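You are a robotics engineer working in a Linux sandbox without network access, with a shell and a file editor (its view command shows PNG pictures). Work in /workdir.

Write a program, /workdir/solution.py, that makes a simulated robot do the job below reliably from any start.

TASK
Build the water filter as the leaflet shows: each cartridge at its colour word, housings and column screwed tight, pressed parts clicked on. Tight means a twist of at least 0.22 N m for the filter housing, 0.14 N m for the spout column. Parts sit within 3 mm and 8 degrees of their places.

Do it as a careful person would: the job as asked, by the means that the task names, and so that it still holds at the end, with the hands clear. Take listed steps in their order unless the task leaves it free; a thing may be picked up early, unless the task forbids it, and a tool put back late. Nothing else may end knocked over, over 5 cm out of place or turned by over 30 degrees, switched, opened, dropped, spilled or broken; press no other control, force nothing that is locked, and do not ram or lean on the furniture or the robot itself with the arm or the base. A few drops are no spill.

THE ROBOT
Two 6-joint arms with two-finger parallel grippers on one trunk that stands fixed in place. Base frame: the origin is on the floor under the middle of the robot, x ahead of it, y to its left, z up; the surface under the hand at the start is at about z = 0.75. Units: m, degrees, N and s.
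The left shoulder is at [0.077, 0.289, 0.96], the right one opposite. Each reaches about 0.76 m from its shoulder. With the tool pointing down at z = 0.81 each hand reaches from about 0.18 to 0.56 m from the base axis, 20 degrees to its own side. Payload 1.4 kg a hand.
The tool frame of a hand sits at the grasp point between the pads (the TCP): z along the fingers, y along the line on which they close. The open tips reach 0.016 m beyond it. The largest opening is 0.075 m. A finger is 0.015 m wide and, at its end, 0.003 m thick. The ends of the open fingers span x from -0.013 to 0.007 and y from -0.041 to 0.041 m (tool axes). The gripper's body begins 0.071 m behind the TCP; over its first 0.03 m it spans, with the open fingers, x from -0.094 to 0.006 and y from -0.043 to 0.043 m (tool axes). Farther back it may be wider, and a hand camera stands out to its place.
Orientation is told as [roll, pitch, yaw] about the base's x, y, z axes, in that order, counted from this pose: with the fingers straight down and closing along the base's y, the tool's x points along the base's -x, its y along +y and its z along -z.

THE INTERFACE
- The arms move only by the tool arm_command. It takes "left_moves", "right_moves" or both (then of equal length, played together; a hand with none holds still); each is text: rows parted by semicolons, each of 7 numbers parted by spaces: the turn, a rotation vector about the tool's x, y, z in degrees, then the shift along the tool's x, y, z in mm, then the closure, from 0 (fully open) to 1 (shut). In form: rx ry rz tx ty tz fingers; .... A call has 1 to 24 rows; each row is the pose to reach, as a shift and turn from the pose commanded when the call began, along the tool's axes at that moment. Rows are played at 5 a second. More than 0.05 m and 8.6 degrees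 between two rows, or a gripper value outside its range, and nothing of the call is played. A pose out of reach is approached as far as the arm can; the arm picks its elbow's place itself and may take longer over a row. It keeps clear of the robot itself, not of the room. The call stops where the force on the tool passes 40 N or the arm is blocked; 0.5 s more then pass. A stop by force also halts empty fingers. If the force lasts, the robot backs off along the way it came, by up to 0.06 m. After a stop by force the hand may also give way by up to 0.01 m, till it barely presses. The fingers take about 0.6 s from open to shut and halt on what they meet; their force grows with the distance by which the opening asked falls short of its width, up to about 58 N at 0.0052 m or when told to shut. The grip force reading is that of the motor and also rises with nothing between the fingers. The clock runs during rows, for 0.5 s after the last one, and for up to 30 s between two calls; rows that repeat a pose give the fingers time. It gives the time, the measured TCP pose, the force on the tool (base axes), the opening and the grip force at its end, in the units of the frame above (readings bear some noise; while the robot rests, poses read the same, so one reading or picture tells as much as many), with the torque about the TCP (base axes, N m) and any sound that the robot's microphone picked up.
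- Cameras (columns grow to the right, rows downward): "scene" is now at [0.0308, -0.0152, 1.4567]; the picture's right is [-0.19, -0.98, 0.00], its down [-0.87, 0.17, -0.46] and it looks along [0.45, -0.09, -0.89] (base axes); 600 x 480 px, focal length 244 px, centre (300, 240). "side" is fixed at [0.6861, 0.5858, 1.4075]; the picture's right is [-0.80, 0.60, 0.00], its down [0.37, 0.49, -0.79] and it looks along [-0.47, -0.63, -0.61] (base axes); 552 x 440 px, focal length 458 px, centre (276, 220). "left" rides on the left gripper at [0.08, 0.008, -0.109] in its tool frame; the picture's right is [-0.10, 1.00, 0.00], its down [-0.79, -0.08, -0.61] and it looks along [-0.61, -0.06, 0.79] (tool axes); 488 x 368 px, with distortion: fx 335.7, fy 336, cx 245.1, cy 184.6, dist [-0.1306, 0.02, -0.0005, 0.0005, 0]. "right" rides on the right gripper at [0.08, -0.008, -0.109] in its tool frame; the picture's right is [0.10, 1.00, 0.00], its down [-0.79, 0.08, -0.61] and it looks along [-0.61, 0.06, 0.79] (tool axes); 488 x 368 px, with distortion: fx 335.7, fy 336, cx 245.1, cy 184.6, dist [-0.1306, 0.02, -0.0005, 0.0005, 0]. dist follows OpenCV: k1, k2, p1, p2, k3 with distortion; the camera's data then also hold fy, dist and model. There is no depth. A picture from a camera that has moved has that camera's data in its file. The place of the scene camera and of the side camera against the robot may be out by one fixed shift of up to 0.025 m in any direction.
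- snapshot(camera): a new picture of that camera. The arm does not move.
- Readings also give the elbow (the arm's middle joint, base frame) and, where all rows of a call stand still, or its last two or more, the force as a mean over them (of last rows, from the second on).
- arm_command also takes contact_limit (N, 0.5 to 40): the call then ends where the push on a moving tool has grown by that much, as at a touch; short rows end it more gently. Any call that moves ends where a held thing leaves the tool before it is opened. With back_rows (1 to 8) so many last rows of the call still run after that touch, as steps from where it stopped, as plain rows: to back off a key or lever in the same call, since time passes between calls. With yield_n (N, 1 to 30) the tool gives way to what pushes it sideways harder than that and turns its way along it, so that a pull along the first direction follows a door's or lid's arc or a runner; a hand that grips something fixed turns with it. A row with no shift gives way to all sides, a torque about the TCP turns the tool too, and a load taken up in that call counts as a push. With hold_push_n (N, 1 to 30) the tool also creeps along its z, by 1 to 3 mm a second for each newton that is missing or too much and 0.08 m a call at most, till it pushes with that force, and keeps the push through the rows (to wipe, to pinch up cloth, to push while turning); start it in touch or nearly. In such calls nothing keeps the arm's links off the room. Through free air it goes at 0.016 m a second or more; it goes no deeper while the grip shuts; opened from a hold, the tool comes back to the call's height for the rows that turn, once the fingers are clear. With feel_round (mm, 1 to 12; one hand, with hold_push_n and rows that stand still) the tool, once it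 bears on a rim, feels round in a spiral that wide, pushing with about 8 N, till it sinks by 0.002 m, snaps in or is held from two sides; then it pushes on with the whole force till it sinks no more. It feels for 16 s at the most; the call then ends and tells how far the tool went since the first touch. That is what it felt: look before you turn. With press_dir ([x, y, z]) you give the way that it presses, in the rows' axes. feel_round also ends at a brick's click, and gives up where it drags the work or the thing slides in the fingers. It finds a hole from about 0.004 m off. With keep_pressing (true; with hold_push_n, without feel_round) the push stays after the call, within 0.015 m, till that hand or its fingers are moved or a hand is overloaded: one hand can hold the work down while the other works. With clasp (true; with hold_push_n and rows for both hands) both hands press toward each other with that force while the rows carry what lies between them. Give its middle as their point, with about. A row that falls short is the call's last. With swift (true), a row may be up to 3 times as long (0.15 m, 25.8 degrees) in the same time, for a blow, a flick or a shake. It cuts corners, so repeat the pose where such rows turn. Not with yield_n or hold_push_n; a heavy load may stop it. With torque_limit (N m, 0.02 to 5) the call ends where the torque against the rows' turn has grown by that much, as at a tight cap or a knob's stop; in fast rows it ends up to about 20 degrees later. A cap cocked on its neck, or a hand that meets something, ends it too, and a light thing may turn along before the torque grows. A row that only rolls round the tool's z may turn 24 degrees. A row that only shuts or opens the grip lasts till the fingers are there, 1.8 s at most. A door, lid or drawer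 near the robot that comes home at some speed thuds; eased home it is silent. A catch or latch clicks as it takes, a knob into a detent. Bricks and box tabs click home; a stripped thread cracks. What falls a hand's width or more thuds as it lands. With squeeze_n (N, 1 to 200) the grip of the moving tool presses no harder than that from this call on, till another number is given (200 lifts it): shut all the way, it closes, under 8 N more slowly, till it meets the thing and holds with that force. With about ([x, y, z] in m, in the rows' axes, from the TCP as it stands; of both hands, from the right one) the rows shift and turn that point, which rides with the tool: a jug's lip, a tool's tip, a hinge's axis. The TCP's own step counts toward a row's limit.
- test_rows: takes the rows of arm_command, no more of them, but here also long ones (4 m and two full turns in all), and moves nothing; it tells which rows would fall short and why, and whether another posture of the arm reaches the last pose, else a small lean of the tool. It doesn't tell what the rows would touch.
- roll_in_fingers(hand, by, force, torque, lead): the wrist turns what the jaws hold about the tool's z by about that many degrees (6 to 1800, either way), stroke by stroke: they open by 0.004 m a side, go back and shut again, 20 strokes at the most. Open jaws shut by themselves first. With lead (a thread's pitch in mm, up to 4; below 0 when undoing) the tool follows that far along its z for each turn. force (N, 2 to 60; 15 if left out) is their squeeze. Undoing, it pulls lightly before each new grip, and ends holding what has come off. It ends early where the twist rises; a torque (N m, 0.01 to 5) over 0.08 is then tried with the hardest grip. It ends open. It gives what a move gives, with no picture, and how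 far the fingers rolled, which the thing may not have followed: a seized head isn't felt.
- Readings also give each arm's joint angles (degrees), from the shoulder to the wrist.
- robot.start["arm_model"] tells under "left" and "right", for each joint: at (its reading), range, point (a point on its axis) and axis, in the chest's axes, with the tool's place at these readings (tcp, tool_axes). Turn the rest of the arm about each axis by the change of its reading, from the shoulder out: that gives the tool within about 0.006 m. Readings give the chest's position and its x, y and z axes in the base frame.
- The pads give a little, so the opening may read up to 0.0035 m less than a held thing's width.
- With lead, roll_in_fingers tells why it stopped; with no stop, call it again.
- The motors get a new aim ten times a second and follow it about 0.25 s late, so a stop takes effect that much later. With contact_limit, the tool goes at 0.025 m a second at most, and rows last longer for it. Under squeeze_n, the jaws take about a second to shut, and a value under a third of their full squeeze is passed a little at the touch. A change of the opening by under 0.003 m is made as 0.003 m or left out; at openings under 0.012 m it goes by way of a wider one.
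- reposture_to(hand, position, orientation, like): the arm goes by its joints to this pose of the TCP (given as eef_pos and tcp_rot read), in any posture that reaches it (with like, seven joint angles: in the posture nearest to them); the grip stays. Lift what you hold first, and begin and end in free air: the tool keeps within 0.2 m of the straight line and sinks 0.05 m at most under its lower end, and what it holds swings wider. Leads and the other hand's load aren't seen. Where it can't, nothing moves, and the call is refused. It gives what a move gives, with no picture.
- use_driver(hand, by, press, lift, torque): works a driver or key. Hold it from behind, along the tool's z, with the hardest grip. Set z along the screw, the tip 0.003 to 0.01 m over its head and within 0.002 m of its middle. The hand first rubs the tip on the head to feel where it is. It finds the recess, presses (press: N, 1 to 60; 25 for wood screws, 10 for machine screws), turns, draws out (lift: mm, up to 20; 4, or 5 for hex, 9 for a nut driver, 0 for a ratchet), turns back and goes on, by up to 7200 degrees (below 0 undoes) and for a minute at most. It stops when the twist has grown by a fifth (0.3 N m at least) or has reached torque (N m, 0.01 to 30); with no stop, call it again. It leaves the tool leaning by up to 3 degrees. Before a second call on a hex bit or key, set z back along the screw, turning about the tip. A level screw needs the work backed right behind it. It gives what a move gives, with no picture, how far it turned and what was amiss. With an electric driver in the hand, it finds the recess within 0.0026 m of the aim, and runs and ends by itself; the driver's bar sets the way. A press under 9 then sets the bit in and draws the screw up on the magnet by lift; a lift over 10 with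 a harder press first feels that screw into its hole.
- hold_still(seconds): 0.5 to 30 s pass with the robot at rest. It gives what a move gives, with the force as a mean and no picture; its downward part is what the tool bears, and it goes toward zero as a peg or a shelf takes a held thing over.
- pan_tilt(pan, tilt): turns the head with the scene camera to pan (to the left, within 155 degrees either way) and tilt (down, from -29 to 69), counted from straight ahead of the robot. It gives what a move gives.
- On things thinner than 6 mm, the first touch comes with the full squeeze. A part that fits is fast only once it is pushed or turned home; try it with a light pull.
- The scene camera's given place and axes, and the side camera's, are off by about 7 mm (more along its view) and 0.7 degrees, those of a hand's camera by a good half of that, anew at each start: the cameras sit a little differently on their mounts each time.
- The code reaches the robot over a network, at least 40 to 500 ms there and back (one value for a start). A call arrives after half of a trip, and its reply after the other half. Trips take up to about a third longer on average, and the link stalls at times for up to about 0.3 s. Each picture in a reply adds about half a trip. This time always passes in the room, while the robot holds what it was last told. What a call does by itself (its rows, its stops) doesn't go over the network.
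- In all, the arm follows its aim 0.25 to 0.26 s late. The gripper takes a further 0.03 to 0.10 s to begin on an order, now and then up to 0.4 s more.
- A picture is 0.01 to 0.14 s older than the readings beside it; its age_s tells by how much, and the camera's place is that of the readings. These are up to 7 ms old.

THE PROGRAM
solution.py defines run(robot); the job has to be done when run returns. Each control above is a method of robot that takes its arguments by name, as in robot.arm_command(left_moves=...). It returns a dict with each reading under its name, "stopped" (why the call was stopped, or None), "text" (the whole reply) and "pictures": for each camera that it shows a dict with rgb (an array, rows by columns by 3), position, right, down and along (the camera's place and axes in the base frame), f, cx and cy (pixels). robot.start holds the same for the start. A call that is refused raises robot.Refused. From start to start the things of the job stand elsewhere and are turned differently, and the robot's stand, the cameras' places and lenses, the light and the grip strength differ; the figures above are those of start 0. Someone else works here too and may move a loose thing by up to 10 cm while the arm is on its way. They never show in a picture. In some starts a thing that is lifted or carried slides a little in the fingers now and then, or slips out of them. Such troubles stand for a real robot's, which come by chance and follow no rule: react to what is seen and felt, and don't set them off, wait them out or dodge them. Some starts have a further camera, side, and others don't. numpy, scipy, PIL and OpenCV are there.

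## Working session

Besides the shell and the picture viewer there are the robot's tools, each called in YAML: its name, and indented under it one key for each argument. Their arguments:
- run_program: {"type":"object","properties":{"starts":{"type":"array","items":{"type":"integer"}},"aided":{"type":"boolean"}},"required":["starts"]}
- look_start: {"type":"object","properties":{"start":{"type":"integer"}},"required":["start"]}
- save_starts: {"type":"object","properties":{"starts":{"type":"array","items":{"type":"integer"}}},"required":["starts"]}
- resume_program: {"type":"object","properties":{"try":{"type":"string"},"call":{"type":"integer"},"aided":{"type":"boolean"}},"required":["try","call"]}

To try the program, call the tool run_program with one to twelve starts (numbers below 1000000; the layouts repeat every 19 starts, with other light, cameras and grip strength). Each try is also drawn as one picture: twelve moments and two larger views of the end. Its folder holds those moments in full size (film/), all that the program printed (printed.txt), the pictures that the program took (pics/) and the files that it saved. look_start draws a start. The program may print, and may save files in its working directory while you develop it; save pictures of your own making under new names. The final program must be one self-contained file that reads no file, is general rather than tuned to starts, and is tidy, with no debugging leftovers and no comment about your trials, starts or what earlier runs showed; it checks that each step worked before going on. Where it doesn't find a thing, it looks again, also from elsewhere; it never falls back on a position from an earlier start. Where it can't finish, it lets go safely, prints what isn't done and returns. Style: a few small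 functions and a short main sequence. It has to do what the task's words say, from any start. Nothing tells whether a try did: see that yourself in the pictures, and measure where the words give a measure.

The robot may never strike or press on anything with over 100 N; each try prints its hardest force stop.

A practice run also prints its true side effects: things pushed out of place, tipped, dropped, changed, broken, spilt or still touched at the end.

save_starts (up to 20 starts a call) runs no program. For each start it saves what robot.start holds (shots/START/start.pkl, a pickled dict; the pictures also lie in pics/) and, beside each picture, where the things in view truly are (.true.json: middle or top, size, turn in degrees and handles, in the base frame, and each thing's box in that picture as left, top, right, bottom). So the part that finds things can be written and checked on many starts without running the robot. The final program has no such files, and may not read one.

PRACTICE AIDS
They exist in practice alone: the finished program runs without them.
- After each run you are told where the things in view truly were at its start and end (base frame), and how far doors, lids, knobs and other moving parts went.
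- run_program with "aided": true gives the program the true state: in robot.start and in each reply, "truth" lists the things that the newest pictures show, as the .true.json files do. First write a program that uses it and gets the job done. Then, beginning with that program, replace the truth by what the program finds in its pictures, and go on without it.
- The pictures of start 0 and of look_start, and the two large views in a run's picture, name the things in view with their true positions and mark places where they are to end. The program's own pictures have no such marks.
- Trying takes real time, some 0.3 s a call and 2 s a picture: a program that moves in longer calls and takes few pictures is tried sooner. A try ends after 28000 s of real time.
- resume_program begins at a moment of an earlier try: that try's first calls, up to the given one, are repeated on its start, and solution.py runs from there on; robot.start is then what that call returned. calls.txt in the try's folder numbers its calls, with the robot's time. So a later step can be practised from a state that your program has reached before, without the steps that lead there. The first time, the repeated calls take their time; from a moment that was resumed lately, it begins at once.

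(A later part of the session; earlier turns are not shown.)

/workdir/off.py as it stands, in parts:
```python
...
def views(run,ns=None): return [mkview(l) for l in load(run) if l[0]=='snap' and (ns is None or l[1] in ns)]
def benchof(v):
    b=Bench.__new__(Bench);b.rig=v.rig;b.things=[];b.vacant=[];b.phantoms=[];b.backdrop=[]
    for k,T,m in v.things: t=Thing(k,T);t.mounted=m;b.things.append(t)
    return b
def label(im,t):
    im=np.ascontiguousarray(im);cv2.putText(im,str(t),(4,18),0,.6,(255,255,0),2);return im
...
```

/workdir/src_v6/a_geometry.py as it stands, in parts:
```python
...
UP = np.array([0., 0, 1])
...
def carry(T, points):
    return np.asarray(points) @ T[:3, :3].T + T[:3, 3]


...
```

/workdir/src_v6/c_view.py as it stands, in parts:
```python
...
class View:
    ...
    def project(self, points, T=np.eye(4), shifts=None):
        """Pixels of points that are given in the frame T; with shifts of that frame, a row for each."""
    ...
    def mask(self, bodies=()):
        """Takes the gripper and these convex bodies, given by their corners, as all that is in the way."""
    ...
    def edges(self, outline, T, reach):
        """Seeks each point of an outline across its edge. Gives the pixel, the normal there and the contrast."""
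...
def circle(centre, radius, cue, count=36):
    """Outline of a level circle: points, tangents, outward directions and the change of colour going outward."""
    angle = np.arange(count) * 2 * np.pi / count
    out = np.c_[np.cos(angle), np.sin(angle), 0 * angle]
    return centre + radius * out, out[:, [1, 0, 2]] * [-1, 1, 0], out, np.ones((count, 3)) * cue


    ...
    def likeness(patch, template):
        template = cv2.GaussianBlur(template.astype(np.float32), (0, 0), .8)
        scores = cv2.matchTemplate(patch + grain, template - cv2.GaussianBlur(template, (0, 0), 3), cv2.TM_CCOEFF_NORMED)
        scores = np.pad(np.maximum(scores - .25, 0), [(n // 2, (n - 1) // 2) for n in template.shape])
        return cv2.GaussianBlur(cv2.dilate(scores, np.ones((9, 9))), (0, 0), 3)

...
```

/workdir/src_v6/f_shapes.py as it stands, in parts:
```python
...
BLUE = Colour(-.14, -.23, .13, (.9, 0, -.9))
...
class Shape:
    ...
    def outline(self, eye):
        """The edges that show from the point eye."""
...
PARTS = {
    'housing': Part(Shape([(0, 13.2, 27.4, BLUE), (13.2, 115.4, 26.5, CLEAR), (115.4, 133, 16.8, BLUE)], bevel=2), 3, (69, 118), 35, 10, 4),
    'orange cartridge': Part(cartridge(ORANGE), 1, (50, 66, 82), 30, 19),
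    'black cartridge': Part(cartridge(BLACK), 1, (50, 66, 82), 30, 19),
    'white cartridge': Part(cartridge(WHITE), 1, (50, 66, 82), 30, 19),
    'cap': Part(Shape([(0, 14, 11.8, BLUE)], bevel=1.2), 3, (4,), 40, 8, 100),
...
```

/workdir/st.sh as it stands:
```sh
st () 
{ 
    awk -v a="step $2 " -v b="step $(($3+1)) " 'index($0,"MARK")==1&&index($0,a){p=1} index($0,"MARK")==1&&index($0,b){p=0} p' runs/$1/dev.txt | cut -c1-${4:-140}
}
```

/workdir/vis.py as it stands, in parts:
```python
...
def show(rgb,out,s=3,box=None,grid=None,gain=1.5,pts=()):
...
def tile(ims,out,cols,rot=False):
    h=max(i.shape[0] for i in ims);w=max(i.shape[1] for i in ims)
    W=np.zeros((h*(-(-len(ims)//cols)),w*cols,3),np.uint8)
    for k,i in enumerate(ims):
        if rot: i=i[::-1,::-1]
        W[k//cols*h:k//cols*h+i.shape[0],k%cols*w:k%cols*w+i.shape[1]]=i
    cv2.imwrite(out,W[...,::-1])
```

```bash
cd /workdir && . ./st.sh; st 028_start102 18 18 150 | tail -n +31; echo; st 028_start111 13 13 130 | head -80
```

```text
     peck tries 4 miss [-0.  -0.6] depth -4.7
     offset [-6.  -1.5]
     peck tries 1 miss [-0.5  0.4] depth 7.6
    pushed [ 0.   0.2  0.1  2.1 -1.3  3.7]
    push 7 [0, 0] 2.4  [-0.2, -0.4, 12.8] [-0.01, -0.07, 0.03]
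    push 10 [0, 0] 1.5  [-1.5, -0.7, 15.9] [0.02, -0.11, -0.02]
    push 14 [0, 0] 0.9  [-0.7, -0.6, 20.0] [0.02, -0.03, 0.04]
    push 18 [0, 0] -1.5  [-1.5, 0.0, 23.5] [0.01, -0.13, 0.03]
    push 22 [0, 0] -6.7  [-1.2, -0.5, 27.5] [-0.01, -0.1, 0.03]
    push 22 [0, 4] -8.4  [-1.1, -0.5, 28.8] [-0.02, -0.07, 0.03]
   #767 1501s   {'heard': 'snap'}
    push 22 [0, -4] -8.5 snap [-5.6, -1.7, 26.5] [0.23, -0.46, 0.0]
    eased [-0.   1.4 -0.  -3.5 -1.3  1.6]
    base True [-0.   0.1  0.7]
    #772 fit spout  q 0.47 seen 0.88 [ 0.6 -0.3  1. ] [-1.1 -0.8 -0.5] z 839.5
END 774 t=1513 cpu 90 rss 268

MARK 491 t=1001 step 13 strainer cpu 68
  plan strainer [ 304. -230.  754.] 1.5 left direct p41 y-65 p41 y-25 level 10
    #493 fit strainer  q 0.51 seen 1.00 [-0. -0. -0.] [-1.7 -2.1  0.5] z 754.2
    #496 fit strainer  q 0.46 seen 1.00 [-0.1 -0.  -0. ] [-0.1 -0.3  1.2] z 754.9
   at grasp [-0.2  0.  -0.1  2.2  1.4  0.9]
   width 11.6 of 13.0
   lag 4.9
    #501 fit strainer held q 0.76 seen 0.52 [-0.1 -0.1 -0. ] [-0.4 -0.   2.4] z 805.8
    #501 fit strainer held q 0.75 seen 0.52 [-0.2  0.2 -0. ] [-0.7  0.1  2.5] z 805.9
    base True [-0.1 -1.3  0.2]
     offset [0. 0.]
     peck tries 1 miss [-0.7 -0.4] depth 5.3
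    pushed [-0.1 -0.6  0.2  1.7 -1.8  5.7]
     offset [3.4 0. ]
     peck tries 1 miss [ 0.7 -0.6] depth -0.8
     offset [1.7 0. ]
     peck tries 2 miss [ 0.2 -0. ] depth 5.5
    pushed [ 0.1  0.1  0.1 -0.5 -0.1  5.4]
     offset [5.1 0. ]
     peck tries 1 miss [-0.4 -0.8] depth -1.5
     offset [ 0.8 -1.5]
     peck tries 2 miss [0.1 0.7] depth 3.3
    pushed [ 0.  -0.2  0.2  0.8  0.   5.3]
     offset [ 2.5 -1.5]
     peck tries 2 miss [-0.5  0.2] depth 5.2
    pushed [ 0.1  0.1  0.2 -0.5  0.9  5.7]
     offset [2.5 1.5]
     peck tries 3 miss [ 0.1 -1.3] depth -1.4
     offset [0.8 1.5]
     peck tries 3 miss [-0.7 -0.7] depth 5.6
    pushed [ 0.   0.1 -0.1  0.5 -2.3  5.4]
     offset [ 4.2 -1.5]
     peck tries 3 miss [ 0.3 -0.4] depth -1.6
     offset [4.2 1.5]
     peck tries 1 miss [-0.9 -0.4] depth -0.6
     offset [-1.7  0. ]
     peck tries 1 miss [0.4 0.4] depth 5.1
    pushed [ 0.  -0.8  0.   3.4 -1.5  5.7]
     offset [-0.8 -1.5]
     peck tries 1 miss [ 0.2 -0.9] depth 5.5
    pushed [ 0.1 -0.4 -0.1  2.2 -0.8  5.4]
     offset [ 6.  -1.5]
     peck tries 2 miss [0.4 0. ] depth -1.5
     offset [-0.8  1.5]
     peck tries 3 miss [-0.1 -0.1] depth 4.1
    pushed [-0.3 -0.9 -0.3  2.5 -2.9  5.3]
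  MISHAP the strainer did not go in
    #576 fit strainer held q 0.50 seen 0.52 [ 0.  0. -0.] [ 0.8 -0.3  2.4] z 804.6
    #576 fit strainer held q 0.58 seen 0.52 [ 0.2  4.3 -0. ] [-1.8 -0.2  3.1] z 805.3
    base True [-0.1  1.3 -0.7]
     offset [0. 0.]
     peck tries 4 miss [-0.6  0.8] depth 3.4
    pushed [-0.1 -0.9  0.1  2.1 -0.8  7.7]
     offset [1.7 0. ]
     peck tries 2 miss [-0. -0.] depth 3.4
    pushed [-0.  -0.4  0.1  0.8 -0.6  7.8]
     offset [3.4 0. ]
     peck tries 2 miss [-0.3  0.6] depth -1.6
     offset [ 2.5 -1.5]
     peck tries 3 miss [ 0.5 -1.1] depth -3.2
     offset [-1.7  0. ]
     peck tries 1 miss [-0.3 -0. ] depth 3.1
     offset [2.5 1.5]
     peck tries 1 miss [0.4 0.7] depth 3.6
    pushed [ 0.3 -0.5 -0.1  0.7  0.4  7.6]
     offset [ 0.8 -1.5]
     peck tries 5 miss [0.7 0.1] depth -3.2
     offset [0.8 1.5]
     peck tries 1 miss [-0.  -0.5] depth 3.4
    pushed [-0.2 -0.5  0.2  1.  -2.2  7.7]
     offset [ 4.2 -1.5]
     peck tries 2 miss [ 0.1 -0.3] depth -3.4
     offset [4.2 1.5]
     peck tries 1 miss [ 0.  -0.4] depth -1.6
     offset [-0.8 -1.5]
     peck tries 1 miss [-0.8 -0.3] depth -3.6
     offset [-3.4  0. ]
     peck tries 2 miss [ 0.5 -0.1] depth -3.2
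     offset [-2.5 -1.5]
     peck tries 4 miss [-0.3  0. ] depth -3.3
```

```bash
cd /workdir && . ./st.sh; st 028_start127 10 12 135 | grep -v "offset" | awk '!/stroke False/ || NR%4==0' | head -150
```

```text
MARK 386 t=851 step 10 housing cpu 67
  plan housing [597. 115. 754.] 3.9 right direct p55 y38 p55 y30 level 69
    #390 fit housing  q 0.78 seen 0.58 [ 0.1  0.  -0. ] [-1.9 -2.   0.4] z 754.1
    #393 fit housing  q 0.09 seen 0.11 [ 0. -0.  0.] [-0.1 -0.4  0.3] z 754.0
   at grasp [-0.  -0.   0.1 -3.1  1.1 -1. ]
   width 52.9 of 53.0
   lag 14.0
    #396 fit housing held q 0.25 seen 0.15 [ 0.1 -0.3 -0. ] [ 0.4  0.6 -0.3] z 775.4
    #396 fit housing held q 0.27 seen 0.17 [ 0.1 -0.5 -0. ] [0.2 0.4 2. ] z 777.7
    #398 fit housing held q 0.25 seen 0.15 [-0.  -0.6 -0. ] [1.1 0.8 0.9] z 904.3
    #398 fit housing held q 0.35 seen 0.37 [ 0.2 -7.4  0. ] [  6.9   4.2 -16.3] z 887.1
    base False [-0.  0.  0.]
    #398 fit orange ca  q 0.00 seen 0.00 [ 0.  0. -0.] [0. 0. 0.] z 780.0
    base True [-0.1 -0.7 -0.5]
    #402 fit housing held q 0.27 seen 0.49 [-0.4 -1.1  0. ] [ 1.   0.5 -0.4] z 901.3
    #402 fit housing held q 0.28 seen 0.49 [-0.6 -1.3 -0. ] [ 1.3  0.3 -0.4] z 901.3
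    base False [0. 0. 0.]
    #402 fit orange ca  q 0.00 seen 0.00 [0. 0. 0.] [0. 0. 0.] z 780.0
     peck tries 3 miss [-0.7 -0. ] depth 3.3
    thread height 2.6 lift 8.2
     peck tries 2 miss [-0.4  0.6] depth 1.5
    thread height 5.0 lift 6.9
     peck tries 2 miss [-0.2 -0. ] depth 4.9
    thread height -0.8 lift 6.9
     peck tries 3 miss [-0.8 -1. ] depth 2.4
    thread height 3.7 lift 5.3
     peck tries 1 miss [-0.7 -0.1] depth 2.0
    thread height 5.2 lift 11.4
     peck tries 3 miss [-1.2  0.1] depth 3.2
    thread height 0.9 lift 6.4
     peck tries 2 miss [-0.6  0.4] depth 3.9
    thread height 0.7 lift 7.1
     peck tries 1 miss [0.5 0.4] depth 3.2
    thread height 4.3 lift 10.1
     peck tries 1 miss [-0.1  0.1] depth 1.3
    thread height 4.8 lift 9.4
     peck tries 4 miss [ 0.2 -1.3] depth 2.6
    thread height 0.4 lift 6.4
     peck tries 2 miss [ 0.3 -0.2] depth 3.4
    thread height 0.3 lift 5.4
     peck tries 3 miss [ 1.1 -0.2] depth 1.5
    thread height 5.6 lift 7.4
     peck tries 2 miss [-0.9 -0.5] depth 4.8
    thread height -1.9 lift 6.6
     peck tries 2 miss [0.2 0.2] depth 3.5
    thread height 0.1 lift 5.7
  MISHAP the housing did not go in
    #523 fit housing held q 0.28 seen 0.49 [-0.3 -0.1 -0. ] [-0.2 -0.4 -0.7] z 903.6
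    #523 fit housing held q 0.28 seen 0.49 [-0.4 -0.2 -0. ] [-0.4 -0.5 -0.7] z 903.6
    base False [0. 0. 0.]
    #523 fit orange ca  q 0.00 seen 0.00 [0. 0. 0.] [0. 0. 0.] z 780.0
    base True [-0.  -0.6 -0.1]
    #527 fit housing held q 0.27 seen 0.49 [-0.2  0.2  0. ] [-0.2 -0.6 -0. ] z 903.9
    #527 fit housing held q 0.27 seen 0.49 [-0.4  0.6 -0. ] [-0.5 -0.8 -0. ] z 903.9
    base False [-0.  0.  0.]
    #527 fit orange ca  q 0.00 seen 0.00 [ 0.  0. -0.] [0. 0. 0.] z 780.0
     peck tries 1 miss [-0.1  0.1] depth 4.7
    thread height -0.3 lift 9.6
     peck tries 2 miss [ 0.4 -0.4] depth 2.8
    thread height 4.0 lift 12.7
     peck tries 2 miss [0.1 0.6] depth 3.6
    thread height 1.9 lift 11.3
     peck tries 1 miss [-0.1  0.1] depth 2.9
    thread height 4.6 lift 12.3
     peck tries 1 miss [0.3 0.1] depth 1.1
    thread height 5.2 lift 8.3
     peck tries 2 miss [-0.1  0.4] depth 1.8
    thread height 4.1 lift 11.6
     peck tries 1 miss [-0.3  0.5] depth 1.2
    thread height 5.5 lift 10.5
     peck tries 2 miss [ 0.7 -0.1] depth 0.2
    thread height 7.6 lift 11.1
     peck tries 1 miss [ 0.5 -0.7] depth 1.8
    thread height 5.1 lift 10.3
     peck tries 3 miss [0.9 0.7] depth 2.0
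    thread height 2.1 lift 7.0
     peck tries 2 miss [-0.3  0.6] depth 2.2
    thread height 2.7 lift 12.6
     peck tries 4 miss [ 0.8 -0.3] depth 1.5
    thread height 5.8 lift 10.0
     peck tries 3 miss [-0.2  0. ] depth 3.8
    thread height 1.9 lift 8.0
     peck tries 1 miss [-0.5  0.7] depth 2.8
    thread height 2.9 lift 10.1
  MISHAP the housing did not go in
    #643 fit housing held q 0.28 seen 0.49 [-0.3  0.2  0. ] [-0.4 -0.4 -0.7] z 800.2
    #643 fit housing held q 0.28 seen 0.49 [-0.3  0.2 -0. ] [-0.7 -0.6 -0.8] z 800.2
   put down [-0.1  0.3  0.1 -1.5 -1.7 -5.1]
  plan housing [497. -88. 780.] 0.6 right direct p27 y26 p27 y45 level 69
    base True [0.  0.6 0.2]
    #651 fit housing  q 0.79 seen 0.59 [0. 0. 0.] [-4.6 -0.9  0.1] z 780.1
    #654 fit housing  q 0.47 seen 0.57 [ 0.2 -0.   0. ] [ 0.4  0.7 -1. ] z 779.0
   at grasp [ 0.2  0.2 -0.1 -0.4 -1.3 -2.4]
   width 51.8 of 53.0
   lag 4.9
    #657 fit housing held q 0.54 seen 0.55 [ 0.1 -0.3  0. ] [-0.7 -0.  -0.3] z 809.3
    #657 fit housing held q 0.52 seen 0.57 [ 0.4  0.5 -0. ] [-0.6  0.2 -1.2] z 808.5
    #659 fit housing held q 0.47 seen 0.55 [0.2 0.2 0. ] [-0.2 -0.1 -0. ] z 909.9
    #659 fit housing held q 0.48 seen 0.57 [0.2 0.4 0. ] [-0.2  0.  -0.3] z 909.6
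    base True [-0.  -1.1 -0.3]
    #659 fit orange ca  q 0.00 seen 0.00 [0. 0. 0.] [0. 0. 0.] z 780.0
     peck tries 2 miss [ 0.9 -0.4] depth 2.4
    thread height 7.4 lift 2.2
  strokes right p34 y75 120 level 118
    base True [-0.2  1.5  1.5]
    #672 fit housing  q 0.64 seen 0.57 [-0.1 -0.2  0. ] [ 1.1 -1.6  0.5] z 793.5
    stroke False 0..119 turned 283 False [-0.06, 0.13, 0.05] [ 0.9 -0.7  3.1] 
    stroke False 0..119 turned 760 False [-0.01, -0.03, 0.03] [ 2.4  2.6 -1.6] 
      static 2 -0.1 0.21 
      static 4 1.2 0.33 
      static 6 2.5 0.39 
      static 8 4.3 0.53 
    stroke True 45..49 turned 1094 True [-0.08, 0.03, 0.53] [ 0.5  1.4 -0.8] 
    base False [-0. -0.  0.]
    #710 fit housing  q 0.76 seen 0.58 [-0.3 -0.3  0. ] [-0.5 -0.3  1.1] z 785.1
MARK 710 t=1516 step 11 housing cpu 75
  plan housing [700. 202. 754.] 9.3 left direct p62 y-9 p62 y-23 level 118
    #713 fit housing  q 0.30 seen 0.58 [ 0. -0.  0.] [ 2.6 -0.8 -2.6] z 751.1
    #716 fit housing  q 0.12 seen 0.37 [ 0. -0.  0.] [-0.1  0.5  0.8] z 754.5
   at grasp [ 0.2  0.1  0.   2.  -0.2 -0.2]
   width 32.7 of 33.6
   lag 11.7
    #719 fit housing held q 0.67 seen 0.24 [ 0.2 -0.3  0. ] [ 1.9  0.  -2.4] z 770.6
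    #719 fit housing held q 0.67 seen 0.24 [0.2 0.2 0. ] [ 0.8  0.3 -2.6] z 770.4
    #721 fit housing held q 0.57 seen 0.24 [-0.   0.3 -0. ] [-0.2 -0.1  0. ] z 892.4
    #721 fit housing held q 0.56 seen 0.24 [0.1 0.3 0. ] [-0.5  0.3 -0. ] z 892.3
    base False [-0. -0.  0.]
    #721 fit black car  q 0.00 seen 0.00 [ 0.  0. -0.] [0. 0. 0.] z 780.0
    base True [ 0.2  0.3 -2. ]
    #725 fit housing held q 0.56 seen 0.24 [ 0.  -0.3 -0. ] [ 0.7 -0.1  0. ] z 896.5
    #725 fit housing held q 0.57 seen 0.24 [-0.  -0.4 -0. ] [ 1.  -0.4  0. ] z 896.5
    base False [ 0.  0. -0.]
    #725 fit black car  q 0.00 seen 0.00 [ 0.  0. -0.] [0. 0. 0.] z 780.0
     peck tries 2 miss [ 0.3 -0.2] depth 1.4
    thread height 8.0 lift 3.2
  strokes right p48 y83 120 level 118
    base False [ 0.  0. -0.]
    #739 fit housing  q 0.84 seen 0.59 [-0.  -0.2  0. ] [ 1.4  0.1 -0. ] z 793.0
    stroke False 0..119 turned 403 False [-0.12, 0.05, -0.01] [ 0.7 -0.2 -1.9] 
    stroke False 0..120 turned 881 False [-0.02, 0.0, 0.0] [ 1.  -1.  -1.4] 
      static 2 1.1 0.09 
      static 4 2.5 0.21 
      static 6 4.1 0.25 
      static 8 5.7 0.41 
      static 10 6.9 0.53 
    stroke True 45..52 turned 1108 True [0.08, 0.04, 0.53] [ 2.1 -4.   2. ] 
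    base False [ 0.  0. -0.]
    #778 fit housing  q 0.76 seen 0.58 [-0.1 -0.2  0. ] [ 0.5 -0.2  1.4] z 785.4
MARK 778 t=1679 step 12 housing cpu 79
  plan housing [736. 344. 754.] 3.8 left direct p55 y4 p55 y-16 level 69
```

```bash
cd /workdir && . ./st.sh; st 028_start127 12 12 135 | grep -v "offset" | awk '!/stroke False/ || NR%3==0' | head -70; cat t31.py; python3 t31.py 028_start127 | grep hous
```

```text
MARK 778 t=1679 step 12 housing cpu 79
  plan housing [736. 344. 754.] 3.8 left direct p55 y4 p55 y-16 level 69
    #781 fit housing  q 0.78 seen 0.58 [ 0.1  0.1 -0. ] [ 5.9  0.1 -5.4] z 748.3
    #784 fit housing  q 0.14 seen 0.40 [ 0. -0.  0.] [0.3 1.2 0. ] z 753.7
   at grasp [-0.1  0.  -0.  -1.1 -0.5  0.3]
   width 53.2 of 53.0
   lag 12.7
    #787 fit housing held q 0.15 seen 0.21 [ 0.2 -0.6  0. ] [1.  0.8 0. ] z 769.5
    #787 fit housing held q 0.39 seen 0.37 [ 0.2 -8.5  0. ] [  9.3   1.2 -14.5] z 755.0
   SLID 14.5
   ROUTE margin -4.0 [array([0.7, 0.3, 1.1]), array([0.5, 0. , 1.1]), array([ 0.6, -0. ,  1. ])]
    #791 fit housing held q 0.26 seen 0.50 [ 0.3 -0.8  0. ] [ 0.6 -0.1  0. ] z 901.3
    #791 fit housing held q 0.27 seen 0.50 [ 0.4 -1.1  0. ] [ 1.  -0.3 -0. ] z 901.3
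    base False [ 0.  0. -0.]
    #791 fit white car  q 0.00 seen 0.00 [0. 0. 0.] [0. 0. 0.] z 780.0
    base True [ 0.4 -2.2  1.5]
    #795 fit housing held q 0.27 seen 0.50 [ 0.2 -0.3 -0. ] [-0.1  0.3 -0.1] z 895.1
    #795 fit housing held q 0.27 seen 0.50 [ 0.3 -0.2  0. ] [-0.2  0.3 -0.1] z 895.1
    base False [-0.  0.  0.]
    #795 fit white car  q 0.00 seen 0.00 [ 0.  0. -0.] [0. 0. 0.] z 780.0
     peck tries 6 miss [ 1.2 -0.7] depth 2.2
    thread height 6.0 lift 13.6
     peck tries 8 miss [ 2.4 -0.8] depth 1.3
    thread height 7.0 lift 8.5
     peck tries 3 miss [-1.   0.6] depth 2.5
    thread height 0.3 lift 1.7
  strokes left p62 y29 120 level 118
    base False [-0.  0.  0.]
    #835 fit housing  q 0.10 seen 0.58 [-0.  -0.1  0. ] [ 0.5 -0.7  1.3] z 794.3
    base True [-0.3  1.   0.7]
    #837 fit housing  q 0.75 seen 1.00 [ 0.1 -0.   0. ] [ 0.4 -0.6 -8.5] z 784.5
    stroke False 0..120 turned 285 False [-0.06, -0.02, -0.01] [-4.8  0.4  2.5] 
    stroke False 0..120 turned 646 False [-0.08, -0.02, 0.02] [-2.7 -1.   0.5] 
    stroke False 0..120 turned 1007 False [-0.18, 0.06, 0.06] [-0.2 -2.5  3. ] 
    stroke False 0..120 turned 1367 False [-0.1, 0.33, 0.03] [-1.4 -2.7  2. ] 
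  MISHAP the housing did not come tight
  strokes left p62 y29 120 level 118
    base False [-0.  0. -0.]
    #883 fit housing  q 0.63 seen 0.58 [-0.2 -0.1  0. ] [-0.3 -2.1 -1.7] z 791.3
  MISHAP the housing did not come tight
  strokes left p62 y29 120 level 118
    base False [-0.  0. -0.]
    #891 fit housing  q 0.78 seen 0.58 [-0.1  0.2 -0. ] [-1.  -1.2 -3.2] z 789.8
  MISHAP the housing did not come tight
  strokes left p62 y29 120 level 118
    base False [-0.  0. -0.]
    #899 fit housing  q 0.31 seen 0.58 [-0.1  0.  -0. ] [-1.1 -1.3 -1.4] z 791.6
  MISHAP the housing did not come tight
  strokes left p62 y29 120 level 118
    base False [-0.  0. -0.]
    #907 fit housing  q 0.29 seen 0.58 [-0.1  0.1 -0. ] [-0.8 -1.2 -2.6] z 790.4
  MISHAP the housing did not come tight
  strokes left p62 y29 120 level 118
    base False [-0.  0. -0.]
    #915 fit housing  q 0.29 seen 0.58 [-0.1  0.1  0. ] [-0.7 -1.2 -2.5] z 790.5
  MISHAP the housing did not come tight
END 923 t=2009 cpu 88 rss 270
from off import *
import off
# in-hand fits of held things against truth
TN={'housing':'filter housing','orange cartridge':'mineral','black cartridge':'carbon','white cartridge':'sediment','cap':'cartridge cap','limiter':'limiter','strainer':'strainer','column':'column','seal':'seal','elbow':'elbow','spout':'spout','knob':'knob'}
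say=lambda *a:None;fitted=lambda *a:None
off.say=say;off.fitted=fitted
LV={k:p.levels[0]*MM for k,p in PARTS.items()}
for run in sys.argv[1:]:
    txt=open(rundir(run)+'/dev.txt').read()
    import re
    ns=sorted({int(n) for n in re.findall(r'#(\d+) fit [a-z ]+ held',txt)})
    for v in views(run,ns):
        kind,T0=v.fits[0][:2];v.pose=v.fits[0][4];b=benchof(v);thing=min((t for t in b.things if t.kind==kind),key=lambda t:norm(t.pose()-T0));thing.put(T0)
        if kind=='seal': continue
        level=(v.tool@[0,0,.01,1])[2]-T0[2,3]-.007;g=Grip(None,level,0,0);res=[]
        m=b.measure
        def mm(*a,**k): r=m(*a,**k);res.append(r);return r
        b.measure=mm;t0=time.time()
        T,q=in_fingers(b,v,thing,g)
        t=min((t for t in v.truth if TN[kind] in t['name']),key=lambda t:norm(t['centre']-T0[:3,3]),default=None)
        c=lambda T:carry(T,UP*thing.shape.height/2)
        if abs(res[0][0]-res[1][0])[2,3]>.004 or T is res[1][0] or q<.35 or abs(T-T0)[:3,3].max()>.003: print(run[-3:],v.n,kind[:7],about(v.tool),'lv%.0f'%(level*1000),' | '.join('q%.2f e%.2f l%.2f %s r%.1f'%(r[1],agreement(v,thing.shape,r[0])[0],agreement(v,thing.shape,r[0],True)[0],((r[0]-T0)[:3,3]*1000).round(0),deg(inv(T0)@r[0])[1]) for r in res),'SLID' if T is res[1][0] else '','truth',t and (((t['centre']-c(T))*1000).round(),t['tilt']),'%.1fs'%(time.time()-t0))
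127 396 housing p54 y38 lv70 q0.15 e0.31 l0.00 [ 1.  1. -1.] r-0.3 | q0.18 e0.33 l0.00 [0. 0. 2.] r-0.5  truth (array([ 4.,  1., -3.]), 3) 0.2s
127 398 housing p55 y29 lv70 q0.13 e0.31 l0.00 [0. 0. 0.] r-0.2 | q0.35 e0.44 l0.73 [  7.   4. -16.] r-7.3 SLID truth (array([ 3.,  3., 16.]), 1) 0.2s
127 402 housing p48 y29 lv87 q0.27 e0.34 l0.43 [ 1.  0. -0.] r-0.8 | q0.28 e0.35 l0.44 [ 1.  0. -0.] r-1.2  truth (array([ 6.,  4., 14.]), 9) 0.2s
127 523 housing p46 y0 lv87 q0.28 e0.35 l0.42 [ 0. -0. -1.] r-0.3 | q0.28 e0.35 l0.42 [-1. -1. -1.] r0.1  truth (array([ 7.,  0., 15.]), 10) 0.2s
127 527 housing p46 y0 lv88 q0.27 e0.33 l0.42 [-0. -1. -0.] r0.2 | q0.26 e0.33 l0.41 [-1. -1. -0.] r0.4  truth (array([ 7.,  2., 15.]), 10) 0.2s
127 643 housing p47 y26 lv88 q0.28 e0.35 l0.43 [-0. -0. -1.] r0.2 | q0.28 e0.35 l0.43 [-1. -1. -1.] r0.3  truth (array([ 6.,  3., 15.]), 9) 0.2s
127 787 housing p55 y4 lv73 q0.13 e0.19 l0.00 [1. 1. 0.] r-0.6 | q0.39 e0.49 l0.75 [ 10.   1. -14.] r-8.6 SLID truth (array([ 2.,  1., 15.]), 1) 0.2s
127 791 housing p47 y-16 lv87 q0.28 e0.35 l0.48 [0. 0. 0.] r-0.3 | q0.27 e0.34 l0.41 [ 1. -0.  0.] r-1.3  truth (array([ 5., -0., 16.]), 9) 0.2s
127 795 housing p45 y-16 lv87 q0.27 e0.34 l0.40 [ 0.  0. -0.] r-0.4 | q0.27 e0.34 l0.40 [-0.  0. -0.] r-0.3  truth (array([ 5., -0., 14.]), 11) 0.2s
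```

```bash
cd /workdir && python3 off.py 028_start127 393,396,398,402,523,643 3 1
```

```text
[393, 396, 398, 402, 523, 643]
```

View /workdir/v/a.png

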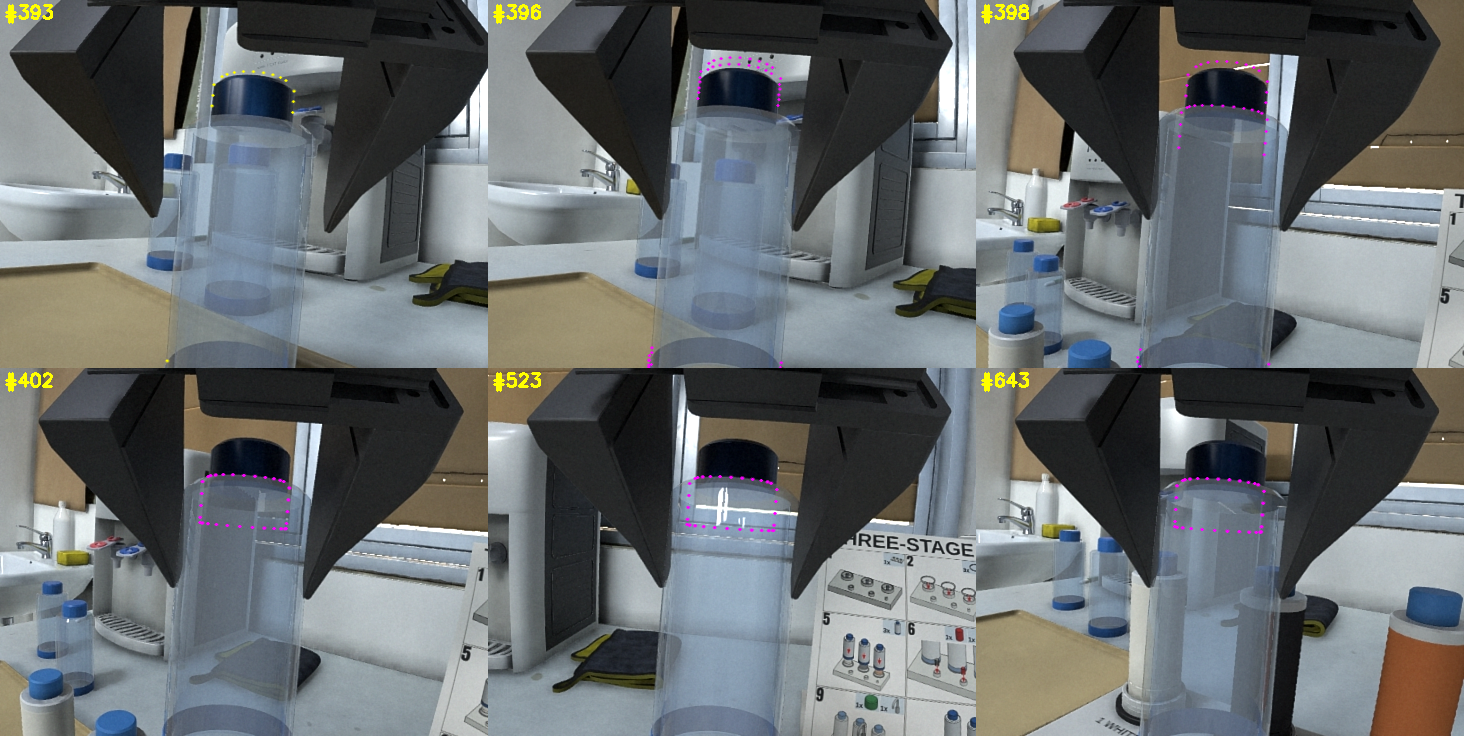

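```bash
cd /workdir && python3 t31.py $(cd runs; ls -d 028_*) 2>&1 | grep SLID | cut -c1-190; grep -h "plan housing" runs/028_*/dev.txt | awk '{print $(NF-5), $(NF-3), $NF}' | sort | uniq -c | sort -k2 | awk '{printf "%s:%s/%s/%s  ", $1,$2,$3,$4}'
```

```text
102 718 spout p23 y1 lv45 q0.48 e0.48 l0.17 [2. 1. 2.] r0.3 | q0.53 e0.53 l0.35 [-3.  1.  8.] r-3.4 SLID truth None 0.5s
111 432 housing p26 y-31 lv68 q0.52 e0.55 l0.42 [-0.  0. -2.] r-0.9 | q0.68 e0.71 l0.71 [ 1. -1. -6.] r-1.2 SLID truth (array([-0., -3.,  0.]), 1) 0.2s
111 814 limiter p41 y32 lv11 q0.64 e0.66 l0.56 [-1. -0.  1.] r-0.1 | q0.75 e0.78 l0.77 [1. 1. 0.] r-6.8 SLID truth (array([ 1., -6.,  2.]), 0) 0.1s
114 197 black c p20 y-39 lv50 q0.32 e0.39 l0.25 [-2.  1.  2.] r-0.6 | q0.69 e0.72 l0.62 [ -4.   2. -20.] r1.1 SLID truth (array([ 1., 10.,  1.]), 0) 0.2s
115 369 housing p50 y38 lv73 q0.05 e0.07 l0.00 [ 0.  0. -0.] r-0.3 | q0.53 e0.54 l0.59 [  2.   1. -30.] r-2.1 SLID truth (array([-1.,  6., -0.]), 0) 0.2s
127 398 housing p55 y29 lv70 q0.13 e0.31 l0.00 [0. 0. 0.] r-0.2 | q0.35 e0.44 l0.73 [  7.   4. -16.] r-7.3 SLID truth (array([ 3.,  3., 16.]), 1) 0.2s
127 787 housing p55 y4 lv73 q0.13 e0.19 l0.00 [1. 1. 0.] r-0.6 | q0.39 e0.49 l0.75 [ 10.   1. -14.] r-8.6 SLID truth (array([ 2.,  1., 15.]), 1) 0.2s
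129 355 housing p27 y-6 lv71 q0.01 e0.11 l0.02 [ 0. -0.  0.] r-0.0 | q0.73 e0.76 l0.78 [ -4.  -1. -22.] r0.1 SLID truth (array([-1., -1., -1.]), 1) 0.2s
3:p20/p20/69  9:p27/p27/69  1:p34/p34/118  3:p34/p34/69  2:p41/p41/69  1:p48/p48/118  4:p48/p48/69  1:p55/p55/118  3:p55/p55/69  2:p62/p62/118  
```

```bash
cd /workdir && cat vis.py | head -40; cat > t37.py <<'E'
from off import *
import re
ims=[]
for run,ns in [('028_start127',(393,396,787,719)),('028_start115',(369,)),('028_start129',(355,)),('028_start111',(432,))]:
    for v in views(run,ns):
        kind,T0,T,q,pose=v.fits[-1] if run[-3:]!='127' else v.fits[0];v.pose=pose
        m=v.project(np.array([[0,0,.118]]),T)[0];h=90
        x0,y0=int(np.clip(m[0]-h,0,488-2*h)),int(np.clip(m[1]-h,0,368-2*h))
        pts=[(v.project(circle(UP*.1154,.0265,0,24)[0],T),(255,255,0)),(v.project(PARTS[kind].shape.outline(carry(inv(T),pose[:3,3]))[0],T),(255,0,255))]
        ims.append(label(show(v.raw,None,2,box=(x0,y0,x0+2*h,y0+2*h),gain=230/np.percentile(v.raw,97),pts=pts)[::-1,::-1],f'{run[-3:]}#{v.n}'))
        b=benchof(v);b.mask(v,T,PARTS[kind].shape)
        ims.append(np.ascontiguousarray(cv2.resize(np.dstack([likeness(v,BLUE)]*3)[y0:y0+2*h,x0:x0+2*h],None,fx=2,fy=2)[::-1,::-1]))
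tile(ims,'v/a.png',4)
E
python3 t37.py
```

```text
import numpy as np, cv2, pickle
from scipy.spatial.transform import Rotation as Ro
np.set_printoptions(precision=4,suppress=True,linewidth=200)
R0=np.diag([-1.,1,-1])
def rpy2R(r): return Ro.from_euler('xyz',r,degrees=True).as_matrix()@R0
def T_(R,p):
    T=np.eye(4);T[:3,:3]=R;T[:3,3]=p;return T
def ortho(M):
    u,_,v=np.linalg.svd(M);return u@v
def camT(pic): return T_(ortho(np.array([pic['right'],pic['down'],pic['along']]).T),pic['position'])
def toolT(r,h): return T_(rpy2R(r[h+'_tcp_rot']),r[h+'_eef_pos'])
def expT(x): return T_(Ro.from_rotvec(x[:3]).as_matrix(),x[3:6])
def logT(T): return np.r_[Ro.from_matrix(T[:3,:3]).as_rotvec(),T[:3,3]]
def proj(pic,T,P):
    c=(np.asarray(P)-T[:3,3])@T[:3,:3]; x=c[...,0]/c[...,2]; y=c[...,1]/c[...,2]
    k1,k2,p1,p2,k3=pic.get('dist',np.zeros(5)); r2=x*x+y*y; s=1+k1*r2+k2*r2*r2
    return np.stack([pic['f']*(x*s+2*p1*x*y+p2*(r2+2*x*x))+pic['cx'],pic.get('fy',pic['f'])*(y*s+p1*(r2+2*y*y)+2*p2*x*y)+pic['cy']],-1)
def rays(pic,T,uv):
    K=np.array([[pic['f'],0,pic['cx']],[0,pic.get('fy',pic['f']),pic['cy']],[0,0,1]])
    n=cv2.undistortPoints(np.asarray(uv,float).reshape(-1,1,2),K,np.array(pic.get('dist',np.zeros(5)),float)).reshape(-1,2)
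    return np.c_[n,np.ones(len(n))]@T[:3,:3].T
def onplane(pic,T,uv,z):
    d=rays(pic,T,uv); return T[:3,3]+d*((z-T[2,3])/d[:,2:3])
def snaps(path):
    return [(l[1],l[2],l[3],l[4]['pictures'][l[1]]) for l in pickle.load(open(path,'rb')) if l[0]=='snap']
def show(rgb,out,s=3,box=None,grid=None,gain=1.5,pts=()):
    im=np.clip(rgb*float(gain),0,255).astype(np.uint8); x0,y0,x1,y1=box or (0,0,im.shape[1],im.shape[0])
    im=cv2.resize(im[y0:y1,x0:x1],None,fx=s,fy=s,interpolation=cv2.INTER_CUBIC)
    for P,col in pts:
        for u,v in np.reshape(P,(-1,2)):
            if np.isfinite(u+v) and abs(u)+abs(v)<1e4: cv2.circle(im,(int(((u-x0+.5)*s-.5)*16),int(((v-y0+.5)*s-.5)*16)),14,col,-1,cv2.LINE_AA,4)
    if grid:
        for x in range(-(-x0//grid)*grid,x1,grid): cv2.putText(im,str(x),(int((x-x0+.5)*s),12),0,.4,(255,255,0)); cv2.line(im,(int((x-x0+.5)*s),0),(int((x-x0+.5)*s),20),(255,255,0))
        for y in range(-(-y0//grid)*grid,y1,grid): cv2.putText(im,str(y),(0,int((y-y0+.5)*s)),0,.4,(255,255,0)); cv2.line(im,(0,int((y-y0+.5)*s)),(20,int((y-y0+.5)*s)),(255,255,0))
    if out: cv2.imwrite(out,im[...,::-1])
    return im
def tile(ims,out,cols,rot=False):
    h=max(i.shape[0] for i in ims);w=max(i.shape[1] for i in ims)
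    W=np.zeros((h*(-(-len(ims)//cols)),w*cols,3),np.uint8)
    for k,i in enumerate(ims):
```

View /workdir/v/a.png

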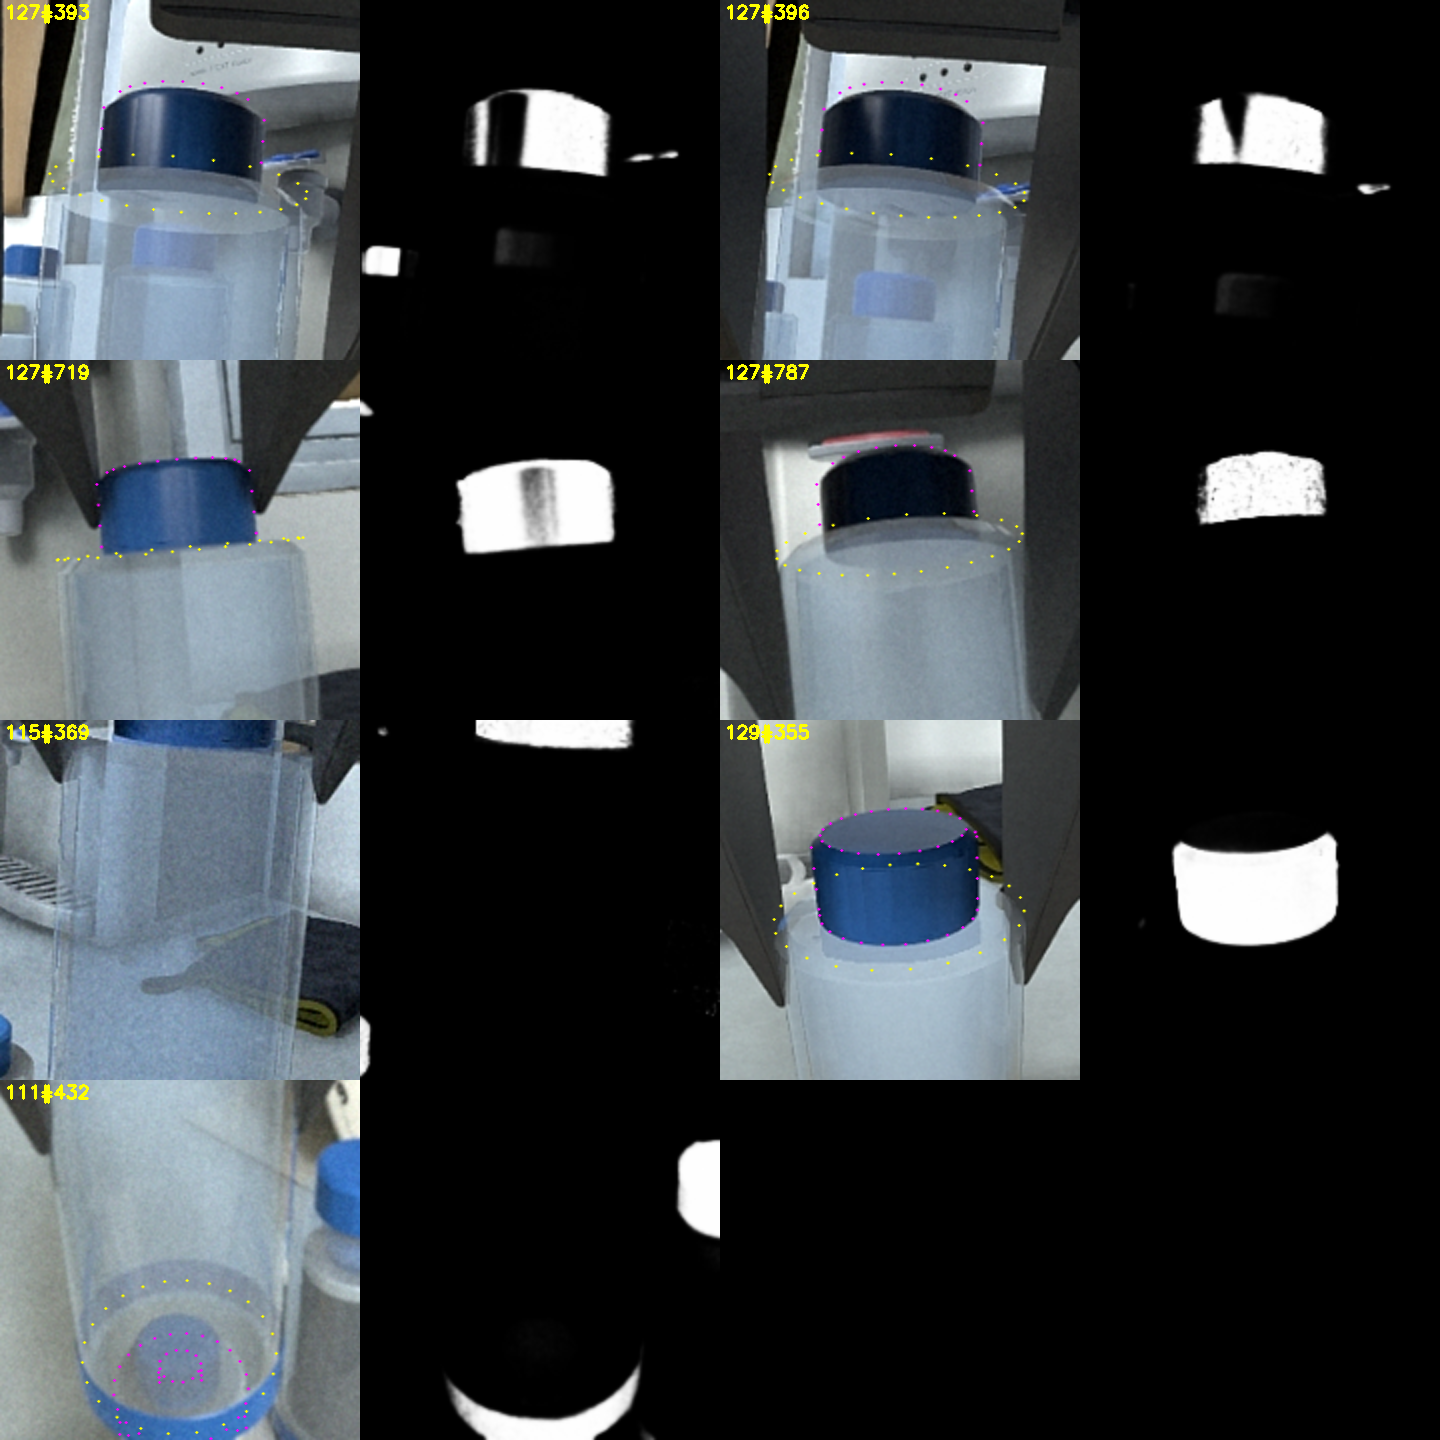

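```bash
cd /workdir && cat > t38.py <<'E'
from off import *
ims=[]
for v in views('028_start127',(393,396,787)):
    kind,T0,T,q,pose=v.fits[0];v.pose=pose;sh=PARTS[kind].shape
    b=benchof(v);b.mask(v,T,sh)
    o=sh.outline(carry(inv(T),pose[:3,3]));px,n,c=v.edges(o,T,8)
    print(v.n,carry(inv(T),pose[:3,3])*1000)
    for p,a,f,k in zip(o[0],v.project(o[0],T),px,c):
        if p[2]>.1: print((p*1000).round(),a.round(),(f-a).round(1),'%.2f'%k,end=' | ')
    print()
    im=v.raw.copy();im[v.free<.3]=(im[v.free<.3]*.5+[100,0,0]).astype(np.uint8)
    ims.append(show(im,None,1,pts=[(px[c>.05],(255,255,0))])[::-1,::-1])
tile(ims,'v/a.png',3)
E
python3 t38.py | cut -c1-1500
```

```text
393 [-137.83   -6.71   86.12]
[ -7.  13. 133.] [265. 291.] [-1.6 -2.2] nan | [-10.  10. 133.] [260. 293.] [-0.9 -2.6] nan | [-13.   7. 133.] [253. 295.] [-0.4 -2.7] nan | [-14.   4. 133.] [244. 296.] [-0.1 -3.2] nan | [-15.   0. 133.] [234. 296.] [ 0.2 -3.2] nan | [-14.  -4. 133.] [224. 295.] [ 0.5 -3.2] nan | [-13.  -7. 133.] [215. 293.] [ 0.9 -3.1] nan | [-10. -10. 133.] [207. 290.] [-0.2  0.5] nan | [ -7. -13. 133.] [202. 287.] [ 2.7 -3.6] nan | [ -3.  17. 122.] [275. 262.] [-8.2 -0.8] 0.00 | [ -3.  17. 126.] [275. 272.] [-8.  -0.7] 0.05 | [ -3.  17. 131.] [274. 283.] [-8.  -0.8] nan | [ -1. -17. 122.] [195. 255.] [-7.2 -0.5] 0.05 | [ -1. -17. 126.] [194. 266.] [-1.5 -0.1] 0.08 | [ -1. -17. 131.] [193. 276.] [7.2 0.5] nan | 
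396 [-138.35   -8.04   82.87]
[ -7.  13. 133.] [268. 298.] [-2.  -2.6] nan | [-10.  10. 133.] [263. 301.] [-1.5 -4. ] nan | [-13.   7. 133.] [255. 302.] [-0.7 -3.9] nan | [-14.   4. 133.] [246. 303.] [-0.2 -4. ] nan | [-15.   0. 133.] [237. 303.] [ 0.2 -3.7] nan | [-14.  -4. 133.] [227. 302.] [ 0.6 -3.7] nan | [-13.  -7. 133.] [217. 300.] [ 1.1 -3.6] nan | [-10. -10. 133.] [210. 297.] [ 1.7 -3.6] nan | [ -7. -13. 133.] [204. 294.] [ 2.6 -3.3] nan | [ -3.  17. 122.] [278. 269.] [8.2 0.8] 0.00 | [ -3.  17. 126.] [277. 280.] [-7.  -0.7] nan | [ -3.  17. 131.] [276. 290.] [8.  0.8] nan | [ -1. -17. 122.] [198. 262.] [0. 0.] 0.08 | [ -1. -17. 126.] [197. 273.] [-0.2 -0. ] 0.05 | [ -1. -17. 131.] [196. 283.] [3.2 0.2] nan | 
787 [-143.2     9.83   81.56]
[ -7.  13. 133.] [279. 289.] [-1.1 -1.4] nan | [-10.  10. 133.] [274. 292.] [-0.6 -1.4] nan | [-13.   7. 133.] [266. 295.] [0. 0.] nan | [-14.   4. 133.] [257. 297.] [-0.  -0.2] nan | [-15.   0. 133.] [248. 298.] [-0.  -0.2] nan | [-14.  -4. 133.] [238. 298.] [ 0.  -0.2] nan | [-13.  -7. 133.] [230. 297.] [-1.2  6.6] nan | [-10. -10. 133.] [223. 295.] [ 0.6 -1.6] nan | [ -7. -13. 133.] [218. 293.] [ 0.3 -0.4] nan | [ -1.  17. 122.] [286. 258.] [ 2.  -0.1] 0.01 | [ -1.  17. 126.] [286. 268.] [-3.7  0.3] 0.02 | [ -1.  17. 131.] [287. 278.] [-4.7  0.3] nan | [ -3. -17. 122.] [209. 265.] [-2.   0.2] 0.05 | [ -3. -17. 126.] [210. 275.] [ 2.7 -0.3] 0.04 | [ -3. -17. 131.] [211. 285.] [-2.   0.2] nan | 
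```

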